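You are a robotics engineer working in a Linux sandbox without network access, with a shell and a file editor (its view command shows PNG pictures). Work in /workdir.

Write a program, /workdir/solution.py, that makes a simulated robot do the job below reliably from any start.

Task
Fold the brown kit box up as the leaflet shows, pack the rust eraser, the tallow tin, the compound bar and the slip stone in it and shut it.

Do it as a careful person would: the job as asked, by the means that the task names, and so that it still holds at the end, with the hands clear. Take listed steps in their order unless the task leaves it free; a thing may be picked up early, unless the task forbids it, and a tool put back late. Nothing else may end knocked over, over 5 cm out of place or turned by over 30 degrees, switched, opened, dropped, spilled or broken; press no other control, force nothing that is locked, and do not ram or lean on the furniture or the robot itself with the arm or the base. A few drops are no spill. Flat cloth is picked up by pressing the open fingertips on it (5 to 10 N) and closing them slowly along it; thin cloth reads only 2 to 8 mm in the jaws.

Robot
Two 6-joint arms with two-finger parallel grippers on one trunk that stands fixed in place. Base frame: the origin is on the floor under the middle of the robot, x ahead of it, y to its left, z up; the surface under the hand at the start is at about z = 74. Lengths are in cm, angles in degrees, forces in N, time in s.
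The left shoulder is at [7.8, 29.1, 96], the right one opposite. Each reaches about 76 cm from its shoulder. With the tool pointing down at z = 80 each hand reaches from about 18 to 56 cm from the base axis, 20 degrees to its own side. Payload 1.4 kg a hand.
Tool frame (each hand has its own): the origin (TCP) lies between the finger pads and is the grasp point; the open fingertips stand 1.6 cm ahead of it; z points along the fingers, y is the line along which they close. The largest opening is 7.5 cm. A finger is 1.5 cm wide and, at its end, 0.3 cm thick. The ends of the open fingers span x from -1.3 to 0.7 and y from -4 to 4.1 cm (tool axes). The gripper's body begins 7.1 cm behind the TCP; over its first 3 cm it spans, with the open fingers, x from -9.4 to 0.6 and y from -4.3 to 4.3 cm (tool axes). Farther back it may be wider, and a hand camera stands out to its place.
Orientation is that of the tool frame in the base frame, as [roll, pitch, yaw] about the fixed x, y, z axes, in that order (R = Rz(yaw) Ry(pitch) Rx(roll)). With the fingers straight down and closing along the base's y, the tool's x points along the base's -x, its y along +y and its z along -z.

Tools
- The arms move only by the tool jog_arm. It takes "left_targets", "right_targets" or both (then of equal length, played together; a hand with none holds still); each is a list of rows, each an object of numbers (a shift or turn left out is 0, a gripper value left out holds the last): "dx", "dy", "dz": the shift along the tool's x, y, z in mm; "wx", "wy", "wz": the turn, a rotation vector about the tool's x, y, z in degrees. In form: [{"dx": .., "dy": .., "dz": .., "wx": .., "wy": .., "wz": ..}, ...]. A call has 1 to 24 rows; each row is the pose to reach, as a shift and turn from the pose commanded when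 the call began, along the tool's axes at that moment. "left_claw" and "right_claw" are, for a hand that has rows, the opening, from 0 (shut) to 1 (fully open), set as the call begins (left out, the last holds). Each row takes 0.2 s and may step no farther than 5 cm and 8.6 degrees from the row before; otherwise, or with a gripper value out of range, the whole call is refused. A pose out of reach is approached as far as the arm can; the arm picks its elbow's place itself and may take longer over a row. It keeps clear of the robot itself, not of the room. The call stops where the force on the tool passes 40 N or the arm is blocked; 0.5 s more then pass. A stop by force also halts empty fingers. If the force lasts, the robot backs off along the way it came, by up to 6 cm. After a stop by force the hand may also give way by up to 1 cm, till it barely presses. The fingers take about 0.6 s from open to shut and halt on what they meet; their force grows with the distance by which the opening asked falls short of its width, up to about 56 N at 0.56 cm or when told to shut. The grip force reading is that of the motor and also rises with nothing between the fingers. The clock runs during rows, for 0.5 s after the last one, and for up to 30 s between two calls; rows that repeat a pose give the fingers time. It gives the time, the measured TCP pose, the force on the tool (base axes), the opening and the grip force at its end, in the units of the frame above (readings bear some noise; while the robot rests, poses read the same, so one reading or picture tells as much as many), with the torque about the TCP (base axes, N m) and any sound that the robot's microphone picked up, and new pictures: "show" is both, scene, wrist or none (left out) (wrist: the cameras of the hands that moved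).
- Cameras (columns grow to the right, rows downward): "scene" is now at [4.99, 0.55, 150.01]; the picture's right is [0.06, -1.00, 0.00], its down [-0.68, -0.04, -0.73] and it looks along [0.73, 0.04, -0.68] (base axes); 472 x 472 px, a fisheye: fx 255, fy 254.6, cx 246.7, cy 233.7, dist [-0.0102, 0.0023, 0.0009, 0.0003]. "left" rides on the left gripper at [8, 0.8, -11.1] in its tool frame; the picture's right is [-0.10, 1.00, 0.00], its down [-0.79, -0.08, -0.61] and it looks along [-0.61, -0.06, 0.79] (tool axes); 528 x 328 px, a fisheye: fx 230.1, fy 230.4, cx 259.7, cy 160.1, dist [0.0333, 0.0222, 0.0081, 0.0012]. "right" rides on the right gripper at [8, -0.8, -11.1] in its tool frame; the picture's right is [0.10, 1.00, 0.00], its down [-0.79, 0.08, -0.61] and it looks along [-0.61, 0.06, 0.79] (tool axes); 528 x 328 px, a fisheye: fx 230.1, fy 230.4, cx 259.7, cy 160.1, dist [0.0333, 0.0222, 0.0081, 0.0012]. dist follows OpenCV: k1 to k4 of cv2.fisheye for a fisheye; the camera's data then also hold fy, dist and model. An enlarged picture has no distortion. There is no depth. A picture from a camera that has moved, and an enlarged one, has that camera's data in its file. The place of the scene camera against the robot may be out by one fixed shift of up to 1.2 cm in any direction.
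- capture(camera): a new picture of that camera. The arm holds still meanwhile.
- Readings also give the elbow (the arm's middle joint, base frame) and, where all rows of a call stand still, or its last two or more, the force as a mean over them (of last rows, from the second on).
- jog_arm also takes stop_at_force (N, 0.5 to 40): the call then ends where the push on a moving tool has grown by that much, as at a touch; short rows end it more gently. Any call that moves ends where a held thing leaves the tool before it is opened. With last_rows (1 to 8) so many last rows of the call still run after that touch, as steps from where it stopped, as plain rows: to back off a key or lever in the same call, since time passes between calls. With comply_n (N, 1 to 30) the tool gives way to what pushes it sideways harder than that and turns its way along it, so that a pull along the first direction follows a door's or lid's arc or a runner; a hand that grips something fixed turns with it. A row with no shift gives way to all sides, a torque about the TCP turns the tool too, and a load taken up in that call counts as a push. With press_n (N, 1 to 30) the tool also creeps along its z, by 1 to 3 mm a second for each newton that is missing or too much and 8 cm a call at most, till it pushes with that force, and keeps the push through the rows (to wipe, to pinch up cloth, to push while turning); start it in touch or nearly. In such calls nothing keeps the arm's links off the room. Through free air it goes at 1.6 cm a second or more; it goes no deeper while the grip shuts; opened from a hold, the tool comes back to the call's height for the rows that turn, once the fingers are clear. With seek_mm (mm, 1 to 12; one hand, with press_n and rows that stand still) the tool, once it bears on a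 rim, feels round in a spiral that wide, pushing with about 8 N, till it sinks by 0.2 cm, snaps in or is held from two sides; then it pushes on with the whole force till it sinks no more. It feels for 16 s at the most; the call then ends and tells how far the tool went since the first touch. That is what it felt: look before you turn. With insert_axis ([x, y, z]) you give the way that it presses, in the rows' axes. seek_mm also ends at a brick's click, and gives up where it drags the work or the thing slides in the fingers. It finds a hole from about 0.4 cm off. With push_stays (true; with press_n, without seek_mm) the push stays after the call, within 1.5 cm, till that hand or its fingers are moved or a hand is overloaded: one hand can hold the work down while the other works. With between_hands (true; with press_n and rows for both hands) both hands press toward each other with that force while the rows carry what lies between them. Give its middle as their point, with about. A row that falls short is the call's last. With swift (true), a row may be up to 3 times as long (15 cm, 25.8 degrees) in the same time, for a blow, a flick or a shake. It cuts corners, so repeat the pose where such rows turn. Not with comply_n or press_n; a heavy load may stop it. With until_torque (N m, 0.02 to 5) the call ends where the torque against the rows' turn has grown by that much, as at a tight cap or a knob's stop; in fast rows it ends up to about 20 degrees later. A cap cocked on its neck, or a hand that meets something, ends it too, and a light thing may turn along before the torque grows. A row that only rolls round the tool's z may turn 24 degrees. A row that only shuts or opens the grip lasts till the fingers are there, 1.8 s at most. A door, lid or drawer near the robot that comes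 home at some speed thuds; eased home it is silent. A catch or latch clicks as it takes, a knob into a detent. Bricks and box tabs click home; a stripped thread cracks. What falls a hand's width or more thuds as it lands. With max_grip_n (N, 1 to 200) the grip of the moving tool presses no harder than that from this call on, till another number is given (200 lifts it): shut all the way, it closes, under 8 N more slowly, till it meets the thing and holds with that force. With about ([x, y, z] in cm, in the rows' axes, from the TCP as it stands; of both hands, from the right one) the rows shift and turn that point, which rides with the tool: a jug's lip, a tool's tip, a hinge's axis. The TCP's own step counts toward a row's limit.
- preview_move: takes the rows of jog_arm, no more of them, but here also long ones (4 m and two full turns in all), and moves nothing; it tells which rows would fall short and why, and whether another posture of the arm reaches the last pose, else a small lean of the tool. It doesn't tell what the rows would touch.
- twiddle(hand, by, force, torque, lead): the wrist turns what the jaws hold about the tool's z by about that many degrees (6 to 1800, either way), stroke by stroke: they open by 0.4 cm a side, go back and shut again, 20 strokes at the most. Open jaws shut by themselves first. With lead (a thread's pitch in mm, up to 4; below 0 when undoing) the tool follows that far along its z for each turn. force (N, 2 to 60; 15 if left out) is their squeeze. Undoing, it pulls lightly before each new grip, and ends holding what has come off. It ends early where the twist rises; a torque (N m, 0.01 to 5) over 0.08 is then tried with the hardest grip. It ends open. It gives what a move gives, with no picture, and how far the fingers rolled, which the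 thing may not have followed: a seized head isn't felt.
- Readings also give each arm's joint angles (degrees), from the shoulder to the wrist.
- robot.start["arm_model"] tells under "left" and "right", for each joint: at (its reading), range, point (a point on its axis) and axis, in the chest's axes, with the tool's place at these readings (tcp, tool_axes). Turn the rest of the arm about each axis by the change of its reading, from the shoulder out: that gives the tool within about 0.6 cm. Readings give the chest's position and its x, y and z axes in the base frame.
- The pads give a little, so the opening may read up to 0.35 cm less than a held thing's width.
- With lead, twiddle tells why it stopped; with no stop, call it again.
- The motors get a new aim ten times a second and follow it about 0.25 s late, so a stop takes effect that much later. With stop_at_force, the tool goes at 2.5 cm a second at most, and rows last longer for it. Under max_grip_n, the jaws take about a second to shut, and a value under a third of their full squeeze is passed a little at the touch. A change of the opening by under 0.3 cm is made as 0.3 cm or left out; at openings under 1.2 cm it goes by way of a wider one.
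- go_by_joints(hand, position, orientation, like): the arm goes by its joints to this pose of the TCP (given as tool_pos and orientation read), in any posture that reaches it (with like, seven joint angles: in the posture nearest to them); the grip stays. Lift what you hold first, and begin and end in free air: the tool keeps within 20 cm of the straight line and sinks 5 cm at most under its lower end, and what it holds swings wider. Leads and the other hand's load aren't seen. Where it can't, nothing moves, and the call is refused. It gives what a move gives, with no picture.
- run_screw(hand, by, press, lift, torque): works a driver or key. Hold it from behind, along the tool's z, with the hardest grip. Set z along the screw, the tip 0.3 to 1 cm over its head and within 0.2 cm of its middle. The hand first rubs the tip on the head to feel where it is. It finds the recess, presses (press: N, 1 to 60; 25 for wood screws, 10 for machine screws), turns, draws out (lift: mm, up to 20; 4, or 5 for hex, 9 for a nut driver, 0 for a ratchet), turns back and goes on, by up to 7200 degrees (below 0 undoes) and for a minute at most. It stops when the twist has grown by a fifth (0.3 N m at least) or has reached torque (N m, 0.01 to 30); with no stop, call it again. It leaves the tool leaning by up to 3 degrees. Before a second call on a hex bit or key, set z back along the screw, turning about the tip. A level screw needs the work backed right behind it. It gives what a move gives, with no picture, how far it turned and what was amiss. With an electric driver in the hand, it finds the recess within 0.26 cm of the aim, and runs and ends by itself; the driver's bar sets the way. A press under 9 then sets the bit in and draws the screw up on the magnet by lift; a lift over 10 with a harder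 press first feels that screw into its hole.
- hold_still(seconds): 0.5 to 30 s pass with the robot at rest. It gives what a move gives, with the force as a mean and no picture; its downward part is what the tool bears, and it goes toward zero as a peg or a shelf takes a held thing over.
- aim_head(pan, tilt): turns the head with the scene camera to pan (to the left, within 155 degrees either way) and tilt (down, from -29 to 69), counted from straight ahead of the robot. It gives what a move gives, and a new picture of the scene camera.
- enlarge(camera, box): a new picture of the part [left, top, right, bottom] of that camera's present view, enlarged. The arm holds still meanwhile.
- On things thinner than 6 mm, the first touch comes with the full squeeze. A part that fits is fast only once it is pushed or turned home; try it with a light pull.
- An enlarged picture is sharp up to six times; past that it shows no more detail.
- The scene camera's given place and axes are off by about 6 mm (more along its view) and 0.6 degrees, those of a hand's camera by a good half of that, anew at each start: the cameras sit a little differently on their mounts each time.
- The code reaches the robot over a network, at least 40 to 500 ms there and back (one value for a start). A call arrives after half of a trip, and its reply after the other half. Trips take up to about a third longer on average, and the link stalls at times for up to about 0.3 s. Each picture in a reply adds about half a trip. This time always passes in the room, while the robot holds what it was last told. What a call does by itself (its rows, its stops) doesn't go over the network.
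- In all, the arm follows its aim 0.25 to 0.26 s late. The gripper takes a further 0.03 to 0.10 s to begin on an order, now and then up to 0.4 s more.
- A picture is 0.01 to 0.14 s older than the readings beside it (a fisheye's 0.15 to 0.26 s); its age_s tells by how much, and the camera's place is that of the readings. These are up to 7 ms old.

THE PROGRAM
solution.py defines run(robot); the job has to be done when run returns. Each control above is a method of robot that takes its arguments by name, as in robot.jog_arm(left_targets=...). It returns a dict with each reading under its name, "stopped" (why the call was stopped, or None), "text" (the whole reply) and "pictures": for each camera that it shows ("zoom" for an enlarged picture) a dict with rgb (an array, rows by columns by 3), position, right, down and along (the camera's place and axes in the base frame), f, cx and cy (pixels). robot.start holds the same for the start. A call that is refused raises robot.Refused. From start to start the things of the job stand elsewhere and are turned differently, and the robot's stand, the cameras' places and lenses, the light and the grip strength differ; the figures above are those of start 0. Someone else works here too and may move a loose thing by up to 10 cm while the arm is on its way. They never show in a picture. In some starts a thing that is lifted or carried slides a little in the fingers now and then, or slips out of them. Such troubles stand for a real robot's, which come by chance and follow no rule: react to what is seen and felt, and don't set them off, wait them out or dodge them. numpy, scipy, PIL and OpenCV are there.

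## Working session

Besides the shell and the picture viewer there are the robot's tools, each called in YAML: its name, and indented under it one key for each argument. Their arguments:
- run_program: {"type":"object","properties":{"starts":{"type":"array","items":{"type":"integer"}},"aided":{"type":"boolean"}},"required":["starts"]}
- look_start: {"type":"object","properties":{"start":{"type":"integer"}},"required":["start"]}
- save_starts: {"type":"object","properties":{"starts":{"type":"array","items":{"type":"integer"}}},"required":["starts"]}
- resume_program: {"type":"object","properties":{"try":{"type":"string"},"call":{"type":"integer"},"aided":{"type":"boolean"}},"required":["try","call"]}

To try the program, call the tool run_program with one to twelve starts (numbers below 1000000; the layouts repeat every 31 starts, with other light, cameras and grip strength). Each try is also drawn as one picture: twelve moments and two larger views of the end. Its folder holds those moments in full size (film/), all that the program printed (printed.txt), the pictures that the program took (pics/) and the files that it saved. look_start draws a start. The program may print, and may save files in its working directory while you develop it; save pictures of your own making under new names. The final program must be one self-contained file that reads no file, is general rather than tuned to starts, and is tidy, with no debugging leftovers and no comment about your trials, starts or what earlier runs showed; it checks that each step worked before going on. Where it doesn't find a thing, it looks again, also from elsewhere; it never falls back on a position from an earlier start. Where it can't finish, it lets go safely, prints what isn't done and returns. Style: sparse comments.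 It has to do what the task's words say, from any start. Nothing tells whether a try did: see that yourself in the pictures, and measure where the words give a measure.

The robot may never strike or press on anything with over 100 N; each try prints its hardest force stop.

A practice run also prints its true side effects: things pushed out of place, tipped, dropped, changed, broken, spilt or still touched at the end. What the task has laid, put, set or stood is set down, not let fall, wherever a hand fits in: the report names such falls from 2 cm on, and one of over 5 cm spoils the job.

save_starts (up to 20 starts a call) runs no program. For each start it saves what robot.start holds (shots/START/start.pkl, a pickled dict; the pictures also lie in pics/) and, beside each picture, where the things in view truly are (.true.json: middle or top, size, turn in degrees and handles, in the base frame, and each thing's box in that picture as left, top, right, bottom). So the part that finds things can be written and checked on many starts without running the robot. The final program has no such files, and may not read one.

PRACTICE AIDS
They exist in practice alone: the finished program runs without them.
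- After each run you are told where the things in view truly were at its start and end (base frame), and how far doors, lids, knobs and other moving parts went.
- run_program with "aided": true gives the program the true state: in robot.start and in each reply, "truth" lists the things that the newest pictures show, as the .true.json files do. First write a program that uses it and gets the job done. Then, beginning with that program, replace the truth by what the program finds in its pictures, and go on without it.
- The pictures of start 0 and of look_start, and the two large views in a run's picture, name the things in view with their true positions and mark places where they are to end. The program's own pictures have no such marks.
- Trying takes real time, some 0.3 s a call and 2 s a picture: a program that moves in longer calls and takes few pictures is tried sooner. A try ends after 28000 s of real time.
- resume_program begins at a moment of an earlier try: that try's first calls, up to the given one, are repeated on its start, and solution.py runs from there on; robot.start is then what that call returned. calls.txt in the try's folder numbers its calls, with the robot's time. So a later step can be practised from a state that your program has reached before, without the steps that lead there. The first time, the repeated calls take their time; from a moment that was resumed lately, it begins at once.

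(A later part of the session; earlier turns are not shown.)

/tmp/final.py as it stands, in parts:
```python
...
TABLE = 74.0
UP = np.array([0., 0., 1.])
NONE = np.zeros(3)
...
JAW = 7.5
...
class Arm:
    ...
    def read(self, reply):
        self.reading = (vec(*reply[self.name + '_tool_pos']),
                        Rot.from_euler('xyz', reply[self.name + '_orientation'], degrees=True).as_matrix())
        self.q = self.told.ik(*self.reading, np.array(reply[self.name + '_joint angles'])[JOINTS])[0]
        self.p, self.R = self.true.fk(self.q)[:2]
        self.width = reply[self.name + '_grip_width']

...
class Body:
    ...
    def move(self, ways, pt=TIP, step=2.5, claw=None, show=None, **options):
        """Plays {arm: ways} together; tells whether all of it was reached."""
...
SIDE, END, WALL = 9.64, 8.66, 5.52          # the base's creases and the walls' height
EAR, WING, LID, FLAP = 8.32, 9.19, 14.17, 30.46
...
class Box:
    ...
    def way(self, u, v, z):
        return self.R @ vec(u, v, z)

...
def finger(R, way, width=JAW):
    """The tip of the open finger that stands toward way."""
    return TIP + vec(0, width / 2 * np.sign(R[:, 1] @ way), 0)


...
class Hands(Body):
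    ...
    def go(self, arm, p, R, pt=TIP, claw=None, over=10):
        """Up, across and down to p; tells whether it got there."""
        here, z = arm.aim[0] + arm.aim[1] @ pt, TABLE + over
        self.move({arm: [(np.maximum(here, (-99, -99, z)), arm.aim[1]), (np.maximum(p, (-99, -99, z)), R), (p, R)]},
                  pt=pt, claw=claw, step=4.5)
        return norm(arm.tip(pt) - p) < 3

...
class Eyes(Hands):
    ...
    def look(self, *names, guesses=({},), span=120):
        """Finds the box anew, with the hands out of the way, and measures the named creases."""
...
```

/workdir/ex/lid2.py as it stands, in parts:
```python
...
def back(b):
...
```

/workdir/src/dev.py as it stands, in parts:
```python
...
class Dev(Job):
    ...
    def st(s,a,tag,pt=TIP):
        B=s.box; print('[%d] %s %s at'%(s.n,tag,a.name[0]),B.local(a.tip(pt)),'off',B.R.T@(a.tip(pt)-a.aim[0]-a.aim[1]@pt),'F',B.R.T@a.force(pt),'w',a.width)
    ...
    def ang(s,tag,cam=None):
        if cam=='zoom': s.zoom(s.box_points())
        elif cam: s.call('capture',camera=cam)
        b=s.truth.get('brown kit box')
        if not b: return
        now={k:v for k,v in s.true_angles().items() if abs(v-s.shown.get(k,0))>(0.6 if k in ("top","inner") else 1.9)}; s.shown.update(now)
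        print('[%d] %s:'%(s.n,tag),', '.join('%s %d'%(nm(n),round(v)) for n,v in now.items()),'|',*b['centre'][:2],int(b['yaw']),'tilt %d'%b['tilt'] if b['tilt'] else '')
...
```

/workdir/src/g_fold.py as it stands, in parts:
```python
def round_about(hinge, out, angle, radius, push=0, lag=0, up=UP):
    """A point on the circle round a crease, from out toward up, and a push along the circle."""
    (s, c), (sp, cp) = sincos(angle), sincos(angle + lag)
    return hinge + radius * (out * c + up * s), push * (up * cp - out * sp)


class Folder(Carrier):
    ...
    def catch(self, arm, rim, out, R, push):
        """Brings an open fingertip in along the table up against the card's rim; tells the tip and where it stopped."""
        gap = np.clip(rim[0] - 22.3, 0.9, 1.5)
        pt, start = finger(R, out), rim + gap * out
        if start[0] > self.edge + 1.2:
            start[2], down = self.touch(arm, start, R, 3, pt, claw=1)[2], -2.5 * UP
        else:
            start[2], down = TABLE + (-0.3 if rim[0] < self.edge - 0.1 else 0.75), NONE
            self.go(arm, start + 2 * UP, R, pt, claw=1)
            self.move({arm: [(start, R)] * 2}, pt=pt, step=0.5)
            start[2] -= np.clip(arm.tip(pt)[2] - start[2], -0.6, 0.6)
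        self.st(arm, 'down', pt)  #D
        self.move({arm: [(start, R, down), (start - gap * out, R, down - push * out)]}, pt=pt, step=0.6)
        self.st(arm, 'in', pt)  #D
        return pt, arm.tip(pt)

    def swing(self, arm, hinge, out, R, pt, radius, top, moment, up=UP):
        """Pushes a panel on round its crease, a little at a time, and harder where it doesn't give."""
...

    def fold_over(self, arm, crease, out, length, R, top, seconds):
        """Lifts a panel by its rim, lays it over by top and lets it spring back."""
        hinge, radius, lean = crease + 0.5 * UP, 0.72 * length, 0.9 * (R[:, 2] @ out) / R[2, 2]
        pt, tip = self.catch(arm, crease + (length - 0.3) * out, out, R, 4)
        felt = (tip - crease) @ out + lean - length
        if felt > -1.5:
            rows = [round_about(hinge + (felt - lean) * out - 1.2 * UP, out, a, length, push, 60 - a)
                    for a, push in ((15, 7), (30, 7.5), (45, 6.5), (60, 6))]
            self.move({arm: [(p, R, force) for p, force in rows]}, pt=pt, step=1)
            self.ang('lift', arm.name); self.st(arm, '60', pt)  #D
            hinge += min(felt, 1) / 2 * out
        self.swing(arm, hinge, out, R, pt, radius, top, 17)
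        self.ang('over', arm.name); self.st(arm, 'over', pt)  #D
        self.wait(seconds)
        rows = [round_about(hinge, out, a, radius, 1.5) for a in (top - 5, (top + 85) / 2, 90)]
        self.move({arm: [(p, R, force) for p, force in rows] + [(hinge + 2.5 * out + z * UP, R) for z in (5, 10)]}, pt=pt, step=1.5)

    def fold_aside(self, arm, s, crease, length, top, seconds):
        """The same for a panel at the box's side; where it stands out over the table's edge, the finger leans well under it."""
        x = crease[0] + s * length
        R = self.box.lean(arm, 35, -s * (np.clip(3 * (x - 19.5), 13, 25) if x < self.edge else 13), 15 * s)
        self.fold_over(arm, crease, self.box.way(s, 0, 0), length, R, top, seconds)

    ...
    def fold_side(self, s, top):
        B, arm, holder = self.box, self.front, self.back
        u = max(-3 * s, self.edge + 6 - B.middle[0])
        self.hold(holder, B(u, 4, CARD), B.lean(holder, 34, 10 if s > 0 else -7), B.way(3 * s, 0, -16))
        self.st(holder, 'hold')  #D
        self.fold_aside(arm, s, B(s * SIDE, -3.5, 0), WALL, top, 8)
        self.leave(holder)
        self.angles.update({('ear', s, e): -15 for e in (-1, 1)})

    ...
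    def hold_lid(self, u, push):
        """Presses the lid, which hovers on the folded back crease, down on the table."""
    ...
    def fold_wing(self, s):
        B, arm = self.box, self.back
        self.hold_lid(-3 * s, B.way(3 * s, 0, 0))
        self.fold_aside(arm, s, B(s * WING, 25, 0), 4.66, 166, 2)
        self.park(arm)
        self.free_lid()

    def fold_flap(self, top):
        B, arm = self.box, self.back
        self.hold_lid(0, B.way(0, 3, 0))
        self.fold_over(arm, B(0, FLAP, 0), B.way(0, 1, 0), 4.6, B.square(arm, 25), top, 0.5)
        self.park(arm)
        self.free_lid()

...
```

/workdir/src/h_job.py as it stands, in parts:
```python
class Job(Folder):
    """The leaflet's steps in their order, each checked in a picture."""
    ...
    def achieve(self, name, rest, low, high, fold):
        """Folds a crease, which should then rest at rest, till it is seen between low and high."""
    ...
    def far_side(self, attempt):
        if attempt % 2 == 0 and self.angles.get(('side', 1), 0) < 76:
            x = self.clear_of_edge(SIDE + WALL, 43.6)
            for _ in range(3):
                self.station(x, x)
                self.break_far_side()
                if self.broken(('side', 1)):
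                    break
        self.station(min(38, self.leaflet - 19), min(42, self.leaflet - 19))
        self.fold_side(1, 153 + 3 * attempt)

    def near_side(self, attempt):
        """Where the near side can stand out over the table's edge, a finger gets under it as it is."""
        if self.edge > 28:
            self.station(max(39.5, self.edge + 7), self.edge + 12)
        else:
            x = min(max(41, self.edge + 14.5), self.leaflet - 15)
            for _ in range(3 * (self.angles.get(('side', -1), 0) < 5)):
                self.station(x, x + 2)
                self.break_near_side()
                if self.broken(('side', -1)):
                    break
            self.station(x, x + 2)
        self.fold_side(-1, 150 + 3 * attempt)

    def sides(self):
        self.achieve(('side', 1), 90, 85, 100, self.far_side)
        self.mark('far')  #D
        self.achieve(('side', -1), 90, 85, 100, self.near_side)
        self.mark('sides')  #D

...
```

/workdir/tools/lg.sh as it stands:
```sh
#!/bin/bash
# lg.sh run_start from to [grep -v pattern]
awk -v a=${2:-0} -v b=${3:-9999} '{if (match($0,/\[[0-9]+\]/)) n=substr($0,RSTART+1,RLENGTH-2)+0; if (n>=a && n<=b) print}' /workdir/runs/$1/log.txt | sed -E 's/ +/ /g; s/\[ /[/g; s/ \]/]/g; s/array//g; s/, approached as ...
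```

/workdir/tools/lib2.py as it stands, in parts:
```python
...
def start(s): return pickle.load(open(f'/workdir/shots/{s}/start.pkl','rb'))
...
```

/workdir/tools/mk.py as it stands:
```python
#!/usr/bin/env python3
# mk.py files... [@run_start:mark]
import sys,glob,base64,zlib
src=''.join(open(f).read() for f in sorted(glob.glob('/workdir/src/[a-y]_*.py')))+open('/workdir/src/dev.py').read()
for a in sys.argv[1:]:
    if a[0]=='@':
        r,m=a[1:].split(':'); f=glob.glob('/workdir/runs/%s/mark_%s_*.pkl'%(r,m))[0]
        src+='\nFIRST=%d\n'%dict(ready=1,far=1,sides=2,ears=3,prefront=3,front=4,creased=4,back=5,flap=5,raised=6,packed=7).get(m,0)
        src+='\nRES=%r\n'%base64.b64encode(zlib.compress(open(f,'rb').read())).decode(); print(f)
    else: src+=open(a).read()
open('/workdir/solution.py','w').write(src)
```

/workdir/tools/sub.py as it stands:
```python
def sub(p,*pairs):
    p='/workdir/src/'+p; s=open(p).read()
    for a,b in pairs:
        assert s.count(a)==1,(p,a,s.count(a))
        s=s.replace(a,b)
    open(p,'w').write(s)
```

```bash
cd /workdir; cp -r src /tmp/src_bak7; python3 - <<'E'
exec(open('tools/sub.py').read())
sub('g_fold.py',
("""            start[2], down = TABLE + (-0.3 if rim[0] < self.edge - 0.1 else 0.75), NONE
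""","""            depth = np.clip(min(self.edge - rim[0], JAW * abs(R[2, 1]) - 1.5), 0.3, 1.1)
            start[2], down = TABLE + (-depth if rim[0] < self.edge - 0.1 else 0.75), NONE
"""),
('''    def fold_over(self, arm, crease, out, length, R, top, seconds):
        """Lifts a panel by its rim, lays it over by top and lets it spring back."""
        hinge, radius, lean = crease + 0.5 * UP, 0.72 * length, 0.9 * (R[:, 2] @ out) / R[2, 2]
        pt, tip = self.catch(arm, crease + (length - 0.3) * out, out, R, 4)
        felt = (tip - crease) @ out + lean - length
        if felt > -1.5:
            rows = [round_about(hinge + (felt - lean) * out - 1.2 * UP, out, a, length, push, 60 - a)
                    for a, push in ((15, 7), (30, 7.5), (45, 6.5), (60, 6))]
            self.move({arm: [(p, R, force) for p, force in rows]}, pt=pt, step=1)
            self.ang('lift', arm.name); self.st(arm, '60', pt)  #D
            hinge += min(felt, 1) / 2 * out
        self.swing(''','''    def lift_rim(self, arm, crease, out, length, R):
        """Lifts a lying panel by its rim; tells how much farther out than seen it was felt."""
        pt, tip = self.catch(arm, crease + (length - 0.3) * out, out, R, 4)
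        beyond = (tip - crease) @ out - length
        felt = beyond + max(TABLE + 0.6 - tip[2], 0.9) * (R[:, 2] @ out) / R[2, 2]
        if felt < -1.5:
            return 0
        for stage in (((15, 7), (30, 7.5), (45, 6.5), (60, 6)), ((60, 7.5),) * 2, ((60, 9),) * 2):
            rows = [round_about(crease + beyond * out - 0.7 * UP, out, a, length, push, 60 - a) for a, push in stage]
            self.move({arm: [(p, R, force) for p, force in rows]}, pt=pt, step=1)
            self.ang('lift', arm.name); self.st(arm, '60', pt)  #D
            if (arm.tip(pt) - crease) @ (UP - out) > 0:
                break
        return min(felt, 1)

    def fold_over(self, arm, name, crease, out, length, R, top, seconds):
        """Lays a panel over by top and lets it spring back."""
        hinge, radius, pt, stands = crease + 0.5 * UP, 0.72 * length, finger(R, out), self.angles.get(name, 0)
        if stands > 40:
            outside = round_about(hinge, out, stands - 8, radius)[0]
            self.go(arm, outside + 2.5 * out, R, pt, claw=1)
            self.move({arm: [(outside, R)] * 2}, pt=pt, step=1)
            self.ang('outside', arm.name); self.st(arm, 'outside', pt)  #D
        else:
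            hinge += self.lift_rim(arm, crease, out, length, R) / 2 * out
        self.swing('''),
('''    def fold_aside(self, arm, s, crease, length, top, seconds):''','''    def fold_aside(self, arm, name, crease, length, top, seconds):'''),
("""        x = crease[0] + s * length
""","""        s = name[1]
        x = crease[0] + s * length
"""),
("self.fold_over(arm, crease, self.box.way(s, 0, 0)","self.fold_over(arm, name, crease, self.box.way(s, 0, 0)"),
("self.fold_aside(arm, s, B(s * SIDE","self.fold_aside(arm, ('side', s), B(s * SIDE"),
("self.fold_aside(arm, s, B(s * WING","self.fold_aside(arm, ('wing', s), B(s * WING"),
("self.fold_over(arm, B(0, FLAP, 0)","self.fold_over(arm, 'flap', B(0, FLAP, 0)"),
("self.hold_lid(-3 * s, B.way(3 * s, 0, 0))","self.hold_lid(-3 * s if self.angles.get(('wing', s), 0) > 5 else 2 * s, B.way(3 * s, 0, 0))"),
)
sub('h_job.py',("self.fold_side(-1, 150 + 3 * attempt)","self.fold_side(-1, 150 + 4 * (self.edge > 28) + 3 * attempt)"))
E
cat > ex/w1.py <<'E'

def run(robot):
    job = Job(robot)
    job.angles['wing',1]=96
    job.look(('wing',1))
    for k in range(2):
        job.fold_wing(-1); job.angles['wing',-1]=96; job.look(('wing',-1))
E
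python3 tools/mk.py ex/w1.py @090_start656:back
```

```text
/workdir/runs/090_start656/mark_back_434.pkl
```

resume_program:
  try: "089_start656"
  call: 419
  aided: true

```text
start 656: the program ran to its end; ended at 1044 s after 48 calls; force stops 0; side effects: none; picture: runs/092_start656/film.png
truly, at the start (base frame, cm): brown kit box middle [52.1, 3.3, 74.1], turned 23.0 degrees; rust eraser middle [73.7, 44.6, 75.0], turned 52.0 degrees; brown kit box inside top [52.0, 3.5, 74.3], turned 23.0 degrees; tallow tin middle [54.4, -45.9, 75.0], turned 108.0 degrees; compound bar middle [44.1, 33.0, 75.3], turned 144.0 degrees; slip stone middle [68.3, -43.2, 74.9], turned 129.0 degrees; brown kit box left back ear middle [36.3, 8.8, 74.1], turned to 0.0 degrees (shut 90.0, open 0.0); brown kit box left lid wing middle [32.8, 19.8, 74.1], turned to 0.0 degrees (shut 90.0, open 0.0); brown kit box back wall middle [47.6, 13.9, 74.1], turned to 0.0 degrees (shut 90.0, open 0.0); brown kit box lid middle [43.3, 23.9, 74.1], turned to -0.0 degrees (shut 90.0, open 0.0); brown kit box left side middle [40.7, -1.5, 74.1], turned to 0.0 degrees (shut 90.0, open 0.0); brown kit box lid flap middle [39.2, 33.5, 74.1], turned to 0.0 degrees (shut 90.0, open 0.0); brown kit box right lid wing middle [53.6, 28.7, 74.1], turned to 0.0 degrees (shut 90.0, open 0.0); brown kit box left front ear middle [45.1, -11.9, 74.1], turned to 0.0 degrees (shut 90.0, open 0.0); brown kit box right back ear middle [59.1, 18.6, 74.1], turned to 0.0 degrees (shut 90.0, open 0.0); brown kit box front wall middle [56.6, -7.2, 74.1], turned to -0.0 degrees (shut 90.0, open 0.0)
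truly, at the end (base frame, cm): brown kit box middle [42.5, -4.4, 74.1], turned -3.0 degrees; rust eraser middle [51.4, 43.4, 75.0], turned -3.0 degrees; brown kit box inside top [42.5, -4.2, 74.3], turned -3.0 degrees; tallow tin middle [54.4, -45.9, 75.0], turned 108.0 degrees; compound bar middle [42.1, 47.2, 75.0], turned -154.0 degrees; slip stone middle [51.8, -35.6, 74.9], turned 173.0 degrees; brown kit box lid flap middle [44.2, 25.5, 85.5], turned to 8.2 degrees (shut 90.0, open 0.0); brown kit box left lid wing middle [34.0, 16.3, 82.5], turned to 76.9 degrees (shut 90.0, open 0.0); brown kit box lid middle [43.7, 16.4, 80.5], turned to -0.6 degrees (shut 90.0, open 0.0); brown kit box wall top middle [42.0, -12.7, 79.7], turned to 80.7 degrees (shut 90.0, open 0.0); brown kit box front wall middle [42.0, -13.0, 76.9], turned to 89.6 degrees (shut 90.0, open 0.0); brown kit box inner wall middle [42.1, -12.3, 77.1], turned to 98.5 degrees (shut 90.0, open 0.0); brown kit box right lid wing middle [52.5, 15.3, 82.5], turned to 99.0 degrees (shut 90.0, open 0.0); brown kit box left side middle [32.8, -3.8, 76.9], turned to 88.7 degrees (shut 90.0, open 0.0); brown kit box left back ear middle [36.2, 4.3, 77.0], turned to 90.4 degrees (shut 90.0, open 0.0); brown kit box back wall middle [43.1, 6.7, 75.4], turned to 27.9 degrees (shut 90.0, open 0.0)
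truly, parts that move: brown kit box left back ear turns from 90 (shut) to 0 (open) degrees: 0 at the start, 0 to 90.5 on the way, 90.4 at the end; brown kit box left lid wing turns from 90 (shut) to 0 (open) degrees: 0 at the start, -3.1 to 165.4 on the way, 76.9 at the end; brown kit box back wall turns from 90 (shut) to 0 (open) degrees: 0 at the start, 0 to 28.3 on the way, 27.9 at the end; brown kit box lid turns from 90 (shut) to 0 (open) degrees: -0 at the start, -0.6 to 0.1 on the way, -0.6 at the end; brown kit box left side turns from 90 (shut) to 0 (open) degrees: 0 at the start, 0 to 88.7 on the way, 88.7 at the end; brown kit box lid flap turns from 90 (shut) to 0 (open) degrees: 0 at the start, 0 to 8.2 on the way, 8.2 at the end; brown kit box right lid wing turns from 90 (shut) to 0 (open) degrees: 0 at the start, 0 to 99.1 on the way, 99 at the end; brown kit box left front ear turns from 90 (shut) to 0 (open) degrees: 0 at the start, 0 to 89.6 on the way, 89.6 at the end
```

```bash
cd /workdir; tools/lg.sh 092_start656
```

```text
[435] look (44.0 -6.1 -1) q=0.99 wing+=96: wing+ 99 | 42.9 -4.4 -1 
[438] hold r at [-0.7 18 0.3] off [-0.3 -0.2 -0.3] F [-1.9 0.3 -11.6] w 0.0
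[439] lid held: | 42.9 -3.5 -1 tilt 26
[441] down l at [-15 25.1 -1.2] off [0 0.1 -0.1] F [-0.6 0.4 2.3] w 7.49
[442] in l at [-13.4 25.2 -1.1] off [0.2 0.2 -0.1] F [2.8 0.4 3] w 7.49
[444] lift: wing- 47 | 42.8 -3.5 -2 tilt 26
[444] 60 l at [-11.5 25.4 2.8] off [-0.5 0.4 -0.6] F [4 0.5 7.9] w 7.49
[453] over: wing- 165 | 42.6 -3.4 -3 tilt 26
[453] over l at [-5.8 25.2 1.4] off [0.2 0.2 0.1] F [1 -1.2 -5.2] w 7.49
[462] look (43.6 -6.0 -4) q=0.99 wing-=96: wing- 96, back 28 | 42.5 -4.4 -3 
[465] hold r at [2.8 18 0.3] off [-0.3 -0.2 -0.3] F [-1.9 0 -10.7] w 0.0
[466] lid held: back 26 | 42.6 -3.4 -3 tilt 26
[469] outside: | 42.6 -3.4 -3 tilt 26
[469] outside l at [-9.4 25.1 3.7] off [-0.1 0.1 -0.1] F [-0.3 -0.2 1.2] w 7.49
[473] over: wing- 88 | 42.6 -3.4 -3 tilt 26
[473] over l at [-6 25.6 0.8] off [-0.1 0.6 -0.5] F [-0.2 -0.3 -0.3] w 7.49
[482] look (43.6 -6.0 -4) q=0.99 wing-=77: wing- 77, back 28 | 42.5 -4.4 -3 
```

```bash
cd /workdir; python3 - <<'E'
exec(open('tools/sub.py').read())
sub('g_fold.py',
("""            outside = round_about(hinge, out, stands - 8, radius)[0]
            self.go(arm, outside + 2.5 * out, R, pt, claw=1)
            self.move({arm: [(outside, R)] * 2}, pt=pt, step=1)
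""","""            rows = [round_about(hinge, out, stands - 8 + k * (top - stands - 7), radius, 12 * k / radius) for k in np.linspace(0, 1, 6)]
            self.go(arm, rows[0][0] + 2.5 * out, R, pt, claw=1)
            self.move({arm: [(p, R, force) for p, force in rows]}, pt=pt, step=0.7)
"""))
E
python3 tools/mk.py ex/w1.py @090_start656:back
```

```text
/workdir/runs/090_start656/mark_back_434.pkl
```

resume_program:
  try: "089_start656"
  call: 419

```text
start 656: the program ran to its end; ended at 1042 s after 45 calls; force stops 0; side effects: none; picture: runs/093_start656/film.png
truly, at the start (base frame, cm): brown kit box middle [52.1, 3.3, 74.1], turned 23.0 degrees; rust eraser middle [73.7, 44.6, 75.0], turned 52.0 degrees; brown kit box inside top [52.0, 3.5, 74.3], turned 23.0 degrees; tallow tin middle [54.4, -45.9, 75.0], turned 108.0 degrees; compound bar middle [44.1, 33.0, 75.3], turned 144.0 degrees; slip stone middle [68.3, -43.2, 74.9], turned 129.0 degrees; brown kit box left back ear middle [36.3, 8.8, 74.1], turned to 0.0 degrees (shut 90.0, open 0.0); brown kit box left lid wing middle [32.8, 19.8, 74.1], turned to 0.0 degrees (shut 90.0, open 0.0); brown kit box back wall middle [47.6, 13.9, 74.1], turned to 0.0 degrees (shut 90.0, open 0.0); brown kit box lid middle [43.3, 23.9, 74.1], turned to -0.0 degrees (shut 90.0, open 0.0); brown kit box left side middle [40.7, -1.5, 74.1], turned to 0.0 degrees (shut 90.0, open 0.0); brown kit box lid flap middle [39.2, 33.5, 74.1], turned to 0.0 degrees (shut 90.0, open 0.0); brown kit box right lid wing middle [53.6, 28.7, 74.1], turned to 0.0 degrees (shut 90.0, open 0.0); brown kit box left front ear middle [45.1, -11.9, 74.1], turned to 0.0 degrees (shut 90.0, open 0.0); brown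 kit box right back ear middle [59.1, 18.6, 74.1], turned to 0.0 degrees (shut 90.0, open 0.0); brown kit box front wall middle [56.6, -7.2, 74.1], turned to -0.0 degrees (shut 90.0, open 0.0)
truly, at the end (base frame, cm): brown kit box middle [42.6, -4.4, 74.1], turned -2.0 degrees; rust eraser middle [51.4, 43.4, 75.0], turned -3.0 degrees; brown kit box inside top [42.6, -4.3, 74.3], turned -2.0 degrees; tallow tin middle [54.4, -45.9, 75.0], turned 108.0 degrees; compound bar middle [42.1, 47.2, 75.0], turned -154.0 degrees; slip stone middle [51.8, -35.6, 74.9], turned 173.0 degrees; brown kit box lid flap middle [43.8, 25.4, 85.6], turned to 8.2 degrees (shut 90.0, open 0.0); brown kit box left lid wing middle [34.7, 16.0, 82.5], turned to 102.5 degrees (shut 90.0, open 0.0); brown kit box lid middle [43.5, 16.3, 80.5], turned to -0.6 degrees (shut 90.0, open 0.0); brown kit box wall top middle [42.3, -12.8, 79.7], turned to 80.7 degrees (shut 90.0, open 0.0); brown kit box front wall middle [42.2, -13.1, 76.9], turned to 89.6 degrees (shut 90.0, open 0.0); brown kit box inner wall middle [42.3, -12.4, 77.1], turned to 98.5 degrees (shut 90.0, open 0.0); brown kit box right lid wing middle [52.3, 15.3, 82.5], turned to 99.0 degrees (shut 90.0, open 0.0); brown kit box left side middle [32.9, -4.0, 76.9], turned to 88.7 degrees (shut 90.0, open 0.0); brown kit box left back ear middle [36.2, 4.1, 77.0], turned to 90.4 degrees (shut 90.0, open 0.0); brown kit box back wall middle [43.1, 6.7, 75.5], turned to 28.0 degrees (shut 90.0, open 0.0)
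truly, parts that move: brown kit box left back ear turns from 90 (shut) to 0 (open) degrees: 0 at the start, 0 to 90.5 on the way, 90.4 at the end; brown kit box left lid wing turns from 90 (shut) to 0 (open) degrees: 0 at the start, -3.6 to 172 on the way, 102.5 at the end; brown kit box back wall turns from 90 (shut) to 0 (open) degrees: 0 at the start, 0 to 28.2 on the way, 28 at the end; brown kit box lid turns from 90 (shut) to 0 (open) degrees: -0 at the start, -0.6 to 0.1 on the way, -0.6 at the end; brown kit box left side turns from 90 (shut) to 0 (open) degrees: 0 at the start, 0 to 88.7 on the way, 88.7 at the end; brown kit box lid flap turns from 90 (shut) to 0 (open) degrees: 0 at the start, 0 to 8.2 on the way, 8.2 at the end; brown kit box right lid wing turns from 90 (shut) to 0 (open) degrees: 0 at the start, 0 to 99.1 on the way, 99 at the end; brown kit box left front ear turns from 90 (shut) to 0 (open) degrees: 0 at the start, 0 to 89.6 on the way, 89.6 at the end
```

```bash
cd /workdir; tools/lg.sh 093_start656 460; cat > ex/w2.py <<'E'

def run(robot):
    job = Job(robot)
    for k in range(2):
        job.near_side(k); job.angles['side',-1]=90; job.look(('side',-1))
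E
python3 tools/mk.py ex/w2.py @090_start644:far
```

```text
[461] look (43.7 -6.0 -3) q=0.99 wing-=99: | 43.0 -4.4 -1 
[464] hold r at [2.8 17.9 0.4] off [-0.3 -0.2 -0.3] F [-1.9 0.1 -10.8] w 0.0
[465] lid held: | 43.0 -4.4 -1 
[468] outside: | 43.0 -4.4 -1 
[468] outside l at [-6.7 25.2 1.8] off [-0.4 0.2 -0.3] F [1.6 -0.3 -1.7] w 7.49
[470] over: | 43.0 -4.4 -1 
[470] over l at [-6.5 25.2 1.1] off [-0.5 0.2 -0.2] F [2 -0.9 -4.7] w 7.49
[479] look (43.7 -6.0 -3) q=0.99 wing-=103: | 43.0 -4.4 -1 
/workdir/runs/090_start644/mark_far_113.pkl
```

resume_program:
  try: "090_start644"
  call: 113
  aided: true

```text
start 644: the program ran to its end; ended at 324 s after 55 calls; force stops 0; side effects: none; picture: runs/094_start644/film.png
truly, at the start (base frame, cm): brown kit box middle [54.5, -6.9, 74.1], turned 35.0 degrees; rust eraser middle [56.6, 38.8, 75.0], turned 177.0 degrees; brown kit box inside top [54.4, -6.8, 74.3], turned 35.0 degrees; tallow tin middle [43.2, -37.4, 75.0], turned 18.0 degrees; compound bar middle [49.8, 49.7, 75.0], turned 130.0 degrees; slip stone middle [53.9, -31.9, 74.9], turned -163.0 degrees; brown kit box left side middle [44.3, -14.0, 74.1], turned to 0.0 degrees (shut 90.0, open 0.0); brown kit box left back ear middle [37.9, -4.7, 74.1], turned to 0.0 degrees (shut 90.0, open 0.0); brown kit box left front ear middle [50.8, -23.2, 74.1], turned to -0.0 degrees (shut 90.0, open 0.0); brown kit box left lid wing middle [32.3, 5.3, 74.1], turned to 0.0 degrees (shut 90.0, open 0.0); brown kit box back wall middle [48.0, 2.5, 74.1], turned to -0.0 degrees (shut 90.0, open 0.0); brown kit box front wall middle [61.0, -16.3, 74.1], turned to -0.0 degrees (shut 90.0, open 0.0); brown kit box wall top middle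 [62.8, -18.8, 74.1], turned to -0.0 degrees (shut 90.0, open 0.0); brown kit box inner wall middle [64.5, -21.3, 74.1], turned to -0.0 degrees (shut 90.0, open 0.0); brown kit box lid middle [41.8, 11.5, 74.1], turned to -0.0 degrees (shut 90.0, open 0.0); brown kit box lid flap middle [35.9, 20.0, 74.1], turned to 0.0 degrees (shut 90.0, open 0.0)
truly, at the end (base frame, cm): brown kit box middle [44.1, -6.7, 74.1], turned 3.0 degrees; rust eraser middle [56.6, 38.8, 75.0], turned 177.0 degrees; brown kit box inside top [44.1, -6.5, 74.3], turned 3.0 degrees; tallow tin middle [43.2, -37.4, 75.0], turned 18.0 degrees; compound bar middle [49.8, 49.7, 75.0], turned 130.0 degrees; slip stone middle [51.1, -41.9, 74.9], turned 165.0 degrees; brown kit box lid flap middle [42.2, 26.0, 74.2], turned to 0.2 degrees (shut 90.0, open 0.0); brown kit box left front ear middle [33.6, -18.0, 77.0], turned to -37.1 degrees (shut 90.0, open 0.0); brown kit box inner wall middle [45.2, -24.2, 74.2], turned to -0.0 degrees (shut 90.0, open 0.0); brown kit box left lid wing middle [31.4, 15.3, 74.2], turned to 0.0 degrees (shut 90.0, open 0.0); brown kit box wall top middle [45.0, -21.2, 74.2], turned to 0.2 degrees (shut 90.0, open 0.0); brown kit box front wall middle [44.8, -18.1, 74.1], turned to -0.0 degrees (shut 90.0, open 0.0); brown kit box lid middle [42.8, 15.6, 74.2], turned to -0.1 degrees (shut 90.0, open 0.0); brown kit box left side middle [34.7, -7.3, 76.9], turned to 94.0 degrees (shut 90.0, open 0.0); brown kit box right front ear middle [54.8, -17.3, 76.9], turned to -0.8 degrees (shut 90.0, open 0.0); brown kit box left back ear middle [32.3, 3.3, 77.0], turned to -37.1 degrees (shut 90.0, open 0.0)
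truly, parts that move: brown kit box left side turns from 90 (shut) to 0 (open) degrees: 0 at the start, -2.9 to 157.7 on the way, 94 at the end; brown kit box left back ear turns from 90 (shut) to 0 (open) degrees: 0 at the start, -67.7 to 0 on the way, -37.1 at the end; brown kit box left front ear turns from 90 (shut) to 0 (open) degrees: -0 at the start, -67.8 to 0.1 on the way, -37.1 at the end; brown kit box left lid wing turns from 90 (shut) to 0 (open) degrees: 0 at the start, 0 to 0 on the way, 0 at the end; brown kit box back wall turns from 90 (shut) to 0 (open) degrees: -0 at the start, -0.1 to 10.6 on the way, 0.1 at the end; brown kit box front wall turns from 90 (shut) to 0 (open) degrees: -0 at the start, -0 to 0.2 on the way, -0 at the end; brown kit box wall top turns from 90 (shut) to 0 (open) degrees: -0 at the start, -0 to 0.2 on the way, 0.2 at the end; brown kit box inner wall turns from 90 (shut) to 0 (open) degrees: -0 at the start, -0 to -0 on the way, -0 at the end
```

```bash
cd /workdir; tools/lg.sh 094_start644
```

```text
[123] look (43.5 -6.1 1) q=0.90 : | 43.7 -6.5 1 
[126] hold l at [2.8 4.4 0.7] off [-0.3 0.2 -0.2] F [-2.8 -0.2 -14.2] w 0.0
[128] down r at [-16 -3.6 -1] off [0.3 -0.1 0.1] F [0.4 1.8 -2.6] w 7.51
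[129] in r at [-14.9 -3.7 -1.2] off [-0 -0.2 0] F [4.3 1.2 -2.1] w 7.51
[131] lift: side- 72, side+ 83, ear++ -1 | 44.1 -6.7 3 
[131] 60 r at [-10.8 -4 4.5] off [1.4 -0.5 0.4] F [4 2.2 0.7] w 7.51
[142] over: side- 147, ear-- -29, ear-+ -29 | 44.1 -6.7 3 
[142] over r at [-5.9 -4.1 2.7] off [0.3 -0.6 0.5] F [5.1 3.8 -14.3] w 7.51
[147] look (43.9 -6.2 3) q=0.91 side-=84: ear-- -15, side- 88, ear-+ -15 | 44.1 -6.7 3 
[150] hold l at [2.7 4.3 0.7] off [-0.4 0.1 -0.3] F [-2.8 0.2 -13.7] w 0.0
[153] outside: side- 142, ear-- -18, ear-+ -18 | 44.1 -6.7 3 
[153] outside r at [-6.8 -3.7 3.1] off [-0.3 -0.2 0.2] F [3 1.9 -5.5] w 7.51
[163] over: ear-- -64, side- 157, ear-+ -63 | 44.1 -6.7 3 
[163] over r at [-6.2 -3.9 2.1] off [-0.2 -0.4 0.1] F [4.6 1.9 -13.6] w 7.51
[168] look (43.9 -6.2 3) q=0.86 side-=89: ear-- -37, side- 94, ear-+ -37 | 44.1 -6.7 3 
```

```bash
cd /workdir; for f in runs/0[6-9]*/log.txt; do grep -hE "look .* side-=" $f | sed -E "s/.*look \(([0-9.]+) .*side-=(-?[0-9]+):.*side- (-?[0-9]+).*/\1 \2 \3/" | grep -E "^[0-9]" | awk -v f=$(dirname $f | cut -c6-) '$3>60{printf "%s x%s %s/%s; ", f,$1,$2,$3}'; done; echo; for f in runs/0[6-9]*/log.txt; do grep -hE "look .* side\+=" $f | sed -E "s/.*look \(([0-9.]+) .*side\+=(-?[0-9]+):.*side\+ (-?[0-9]+).*/\1 \2 \3/" | grep -E "^[0-9]" | awk '$3>60{printf "%s/%s ", $2,$3}'; done
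```

```text
067_start1 x42.0 92/95; 068_start1 x41.9 92/95; 068_start5 x45.3 83/86; 068_start5 x45.2 89/94; 070_start13 x41.3 86/86; 070_start23 x39.3 87/90; 070_start24 x44.4 85/86; 070_start25 x40.5 92/94; 070_start3 x42.2 86/88; 071_start10 x41.1 87/90; 071_start12 x40.9 91/93; 071_start26 x40.9 86/87; 071_start28 x42.2 92/95; 078_start0 x42.6 87/90; 078_start12 x40.5 87/88; 078_start17 x41.0 87/88; 078_start2 x41.3 88/91; 078_start4 x41.7 87/90; 078_start9 x40.6 90/92; 079_start11 x42.7 92/94; 079_start12 x40.8 87/88; 079_start4 x42.1 86/88; 079_start6 x41.4 87/88; 079_start7 x41.4 86/88; 079_start8 x42.2 90/93; 081_start107 x41.7 86/87; 081_start139 x41.1 87/90; 081_start171 x41.8 90/92; 081_start204 x40.9 85/86; 081_start236 x41.5 89/92; 081_start269 x41.6 86/87; 082_start107 x41.7 86/87; 082_start301 x42.2 86/87; 082_start337 x41.0 89/93; 082_start370 x41.6 92/94; 082_start402 x42.0 86/87; 082_start407 x40.9 87/88; 090_start644 x44.7 83/85; 090_start644 x44.7 73/76; 090_start644 x44.7 74/76; 090_start644 x44.6 74/76; 090_start656 x45.7 86/88; 090_start687 x42.9 86/87; 094_start644 x43.9 84/88; 094_start644 x43.9 89/94; 
```

```bash
cd /workdir; python3 - <<'E'
exec(open('tools/sub.py').read())
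sub('h_job.py',("self.angles.get(('side', 1), 0) < 76","self.angles.get(('side', 1), 0) < 40"),
("self.achieve(('side', -1), 90, 85, 100","self.achieve(('side', -1), 90, 83, 100"))
E
tools/lg.sh 090_start687 228 300
```

```text
[233] swept: ear+- 170, side+ 93, top 1 | 45.9 -5.4 6 
[233] swept r at [8.6 -0.8 5] off [2.1 5.4 2.5] F [0.8 1.1 0.3] w 5.71
 [234] stopped in row 5 (right hand): the held thing left the tool; the commanded pose is now the
[235] pinched: | 46.6 -5.8 7 
[235] pinched r at [10.1 -2.6 4.6] off [-0 -0 -0] F [0 0 0] w 1.18
[240] look (44.4 -5.0 7) q=0.96 ear+-=95: | 46.6 -5.9 7 
[253] look (43.4 -5.8 2) q=0.95 : ear+- 96 | 45.6 -6.7 2 
[256] clamp r at [8.5 -3.7 1.5] off [-1 -0.4 -0.3] F [1.4 0.8 -15.1] w 0.25
 [257] stopped in row 15 (left hand): the force on the tool passed its limit at 40 N (the reading
[257] ear l at [13.7 10.7 2.2] off [0 0 0] F [0 -0 0] w 0.0
[258] ear: ear++ -4 | 45.1 -5.9 -3 
[266] swept: ear++ 131 | 45.0 -6.2 -4 
[266] swept l at [6.7 5.7 3.6] off [0.6 -1.2 1.1] F [0.3 -1.9 -1] w 5.74
[268] pinched: ear++ 165 | 44.9 -6.3 -4 
[268] pinched l at [9.4 5.5 3.7] off [0.3 0.5 0.9] F [0.1 -1.7 -3.1] w 1.18
[273] look (42.8 -5.5 -4) q=0.95 ear++=92: | 44.9 -6.3 -4 
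[282] look (46.7 -6.0 -1) q=0.99 : | 48.9 -6.8 -1 
[285] clamp r at [-9.7 -3.9 1.2] off [-0 -0.3 0.3] F [0.8 1.8 -16.6] w 0.22
[286] ear l at [-13.9 9.8 3.1] off [0.6 -0.4 0.6] F [-0 -0.9 -2.6] w 0.0
[287] ear: side+ 87, ear++ 91 | 49.3 -7.0 -3 
[293] swept: ear-+ 132 | 49.3 -7.1 -3 
[293] swept l at [-6 5.4 3.5] off [0.2 -1.3 1] F [-0.2 -1 -2.4] w 5.74
[295] pinched: ear-+ 166 | 49.4 -7.1 -3 
[295] pinched l at [-8.8 4.9 3.3] off [0.2 -0.1 0.5] F [-0.1 -0.8 -2.3] w 1.2
[300] look (47.1 -6.3 -3) q=0.99 ear-+=93: ear-+ 92 | 49.4 -7.1 -3 
MARK ears 300
```

```bash
cd /workdir; python3 tools/mk.py
```

```text
(no output)
```

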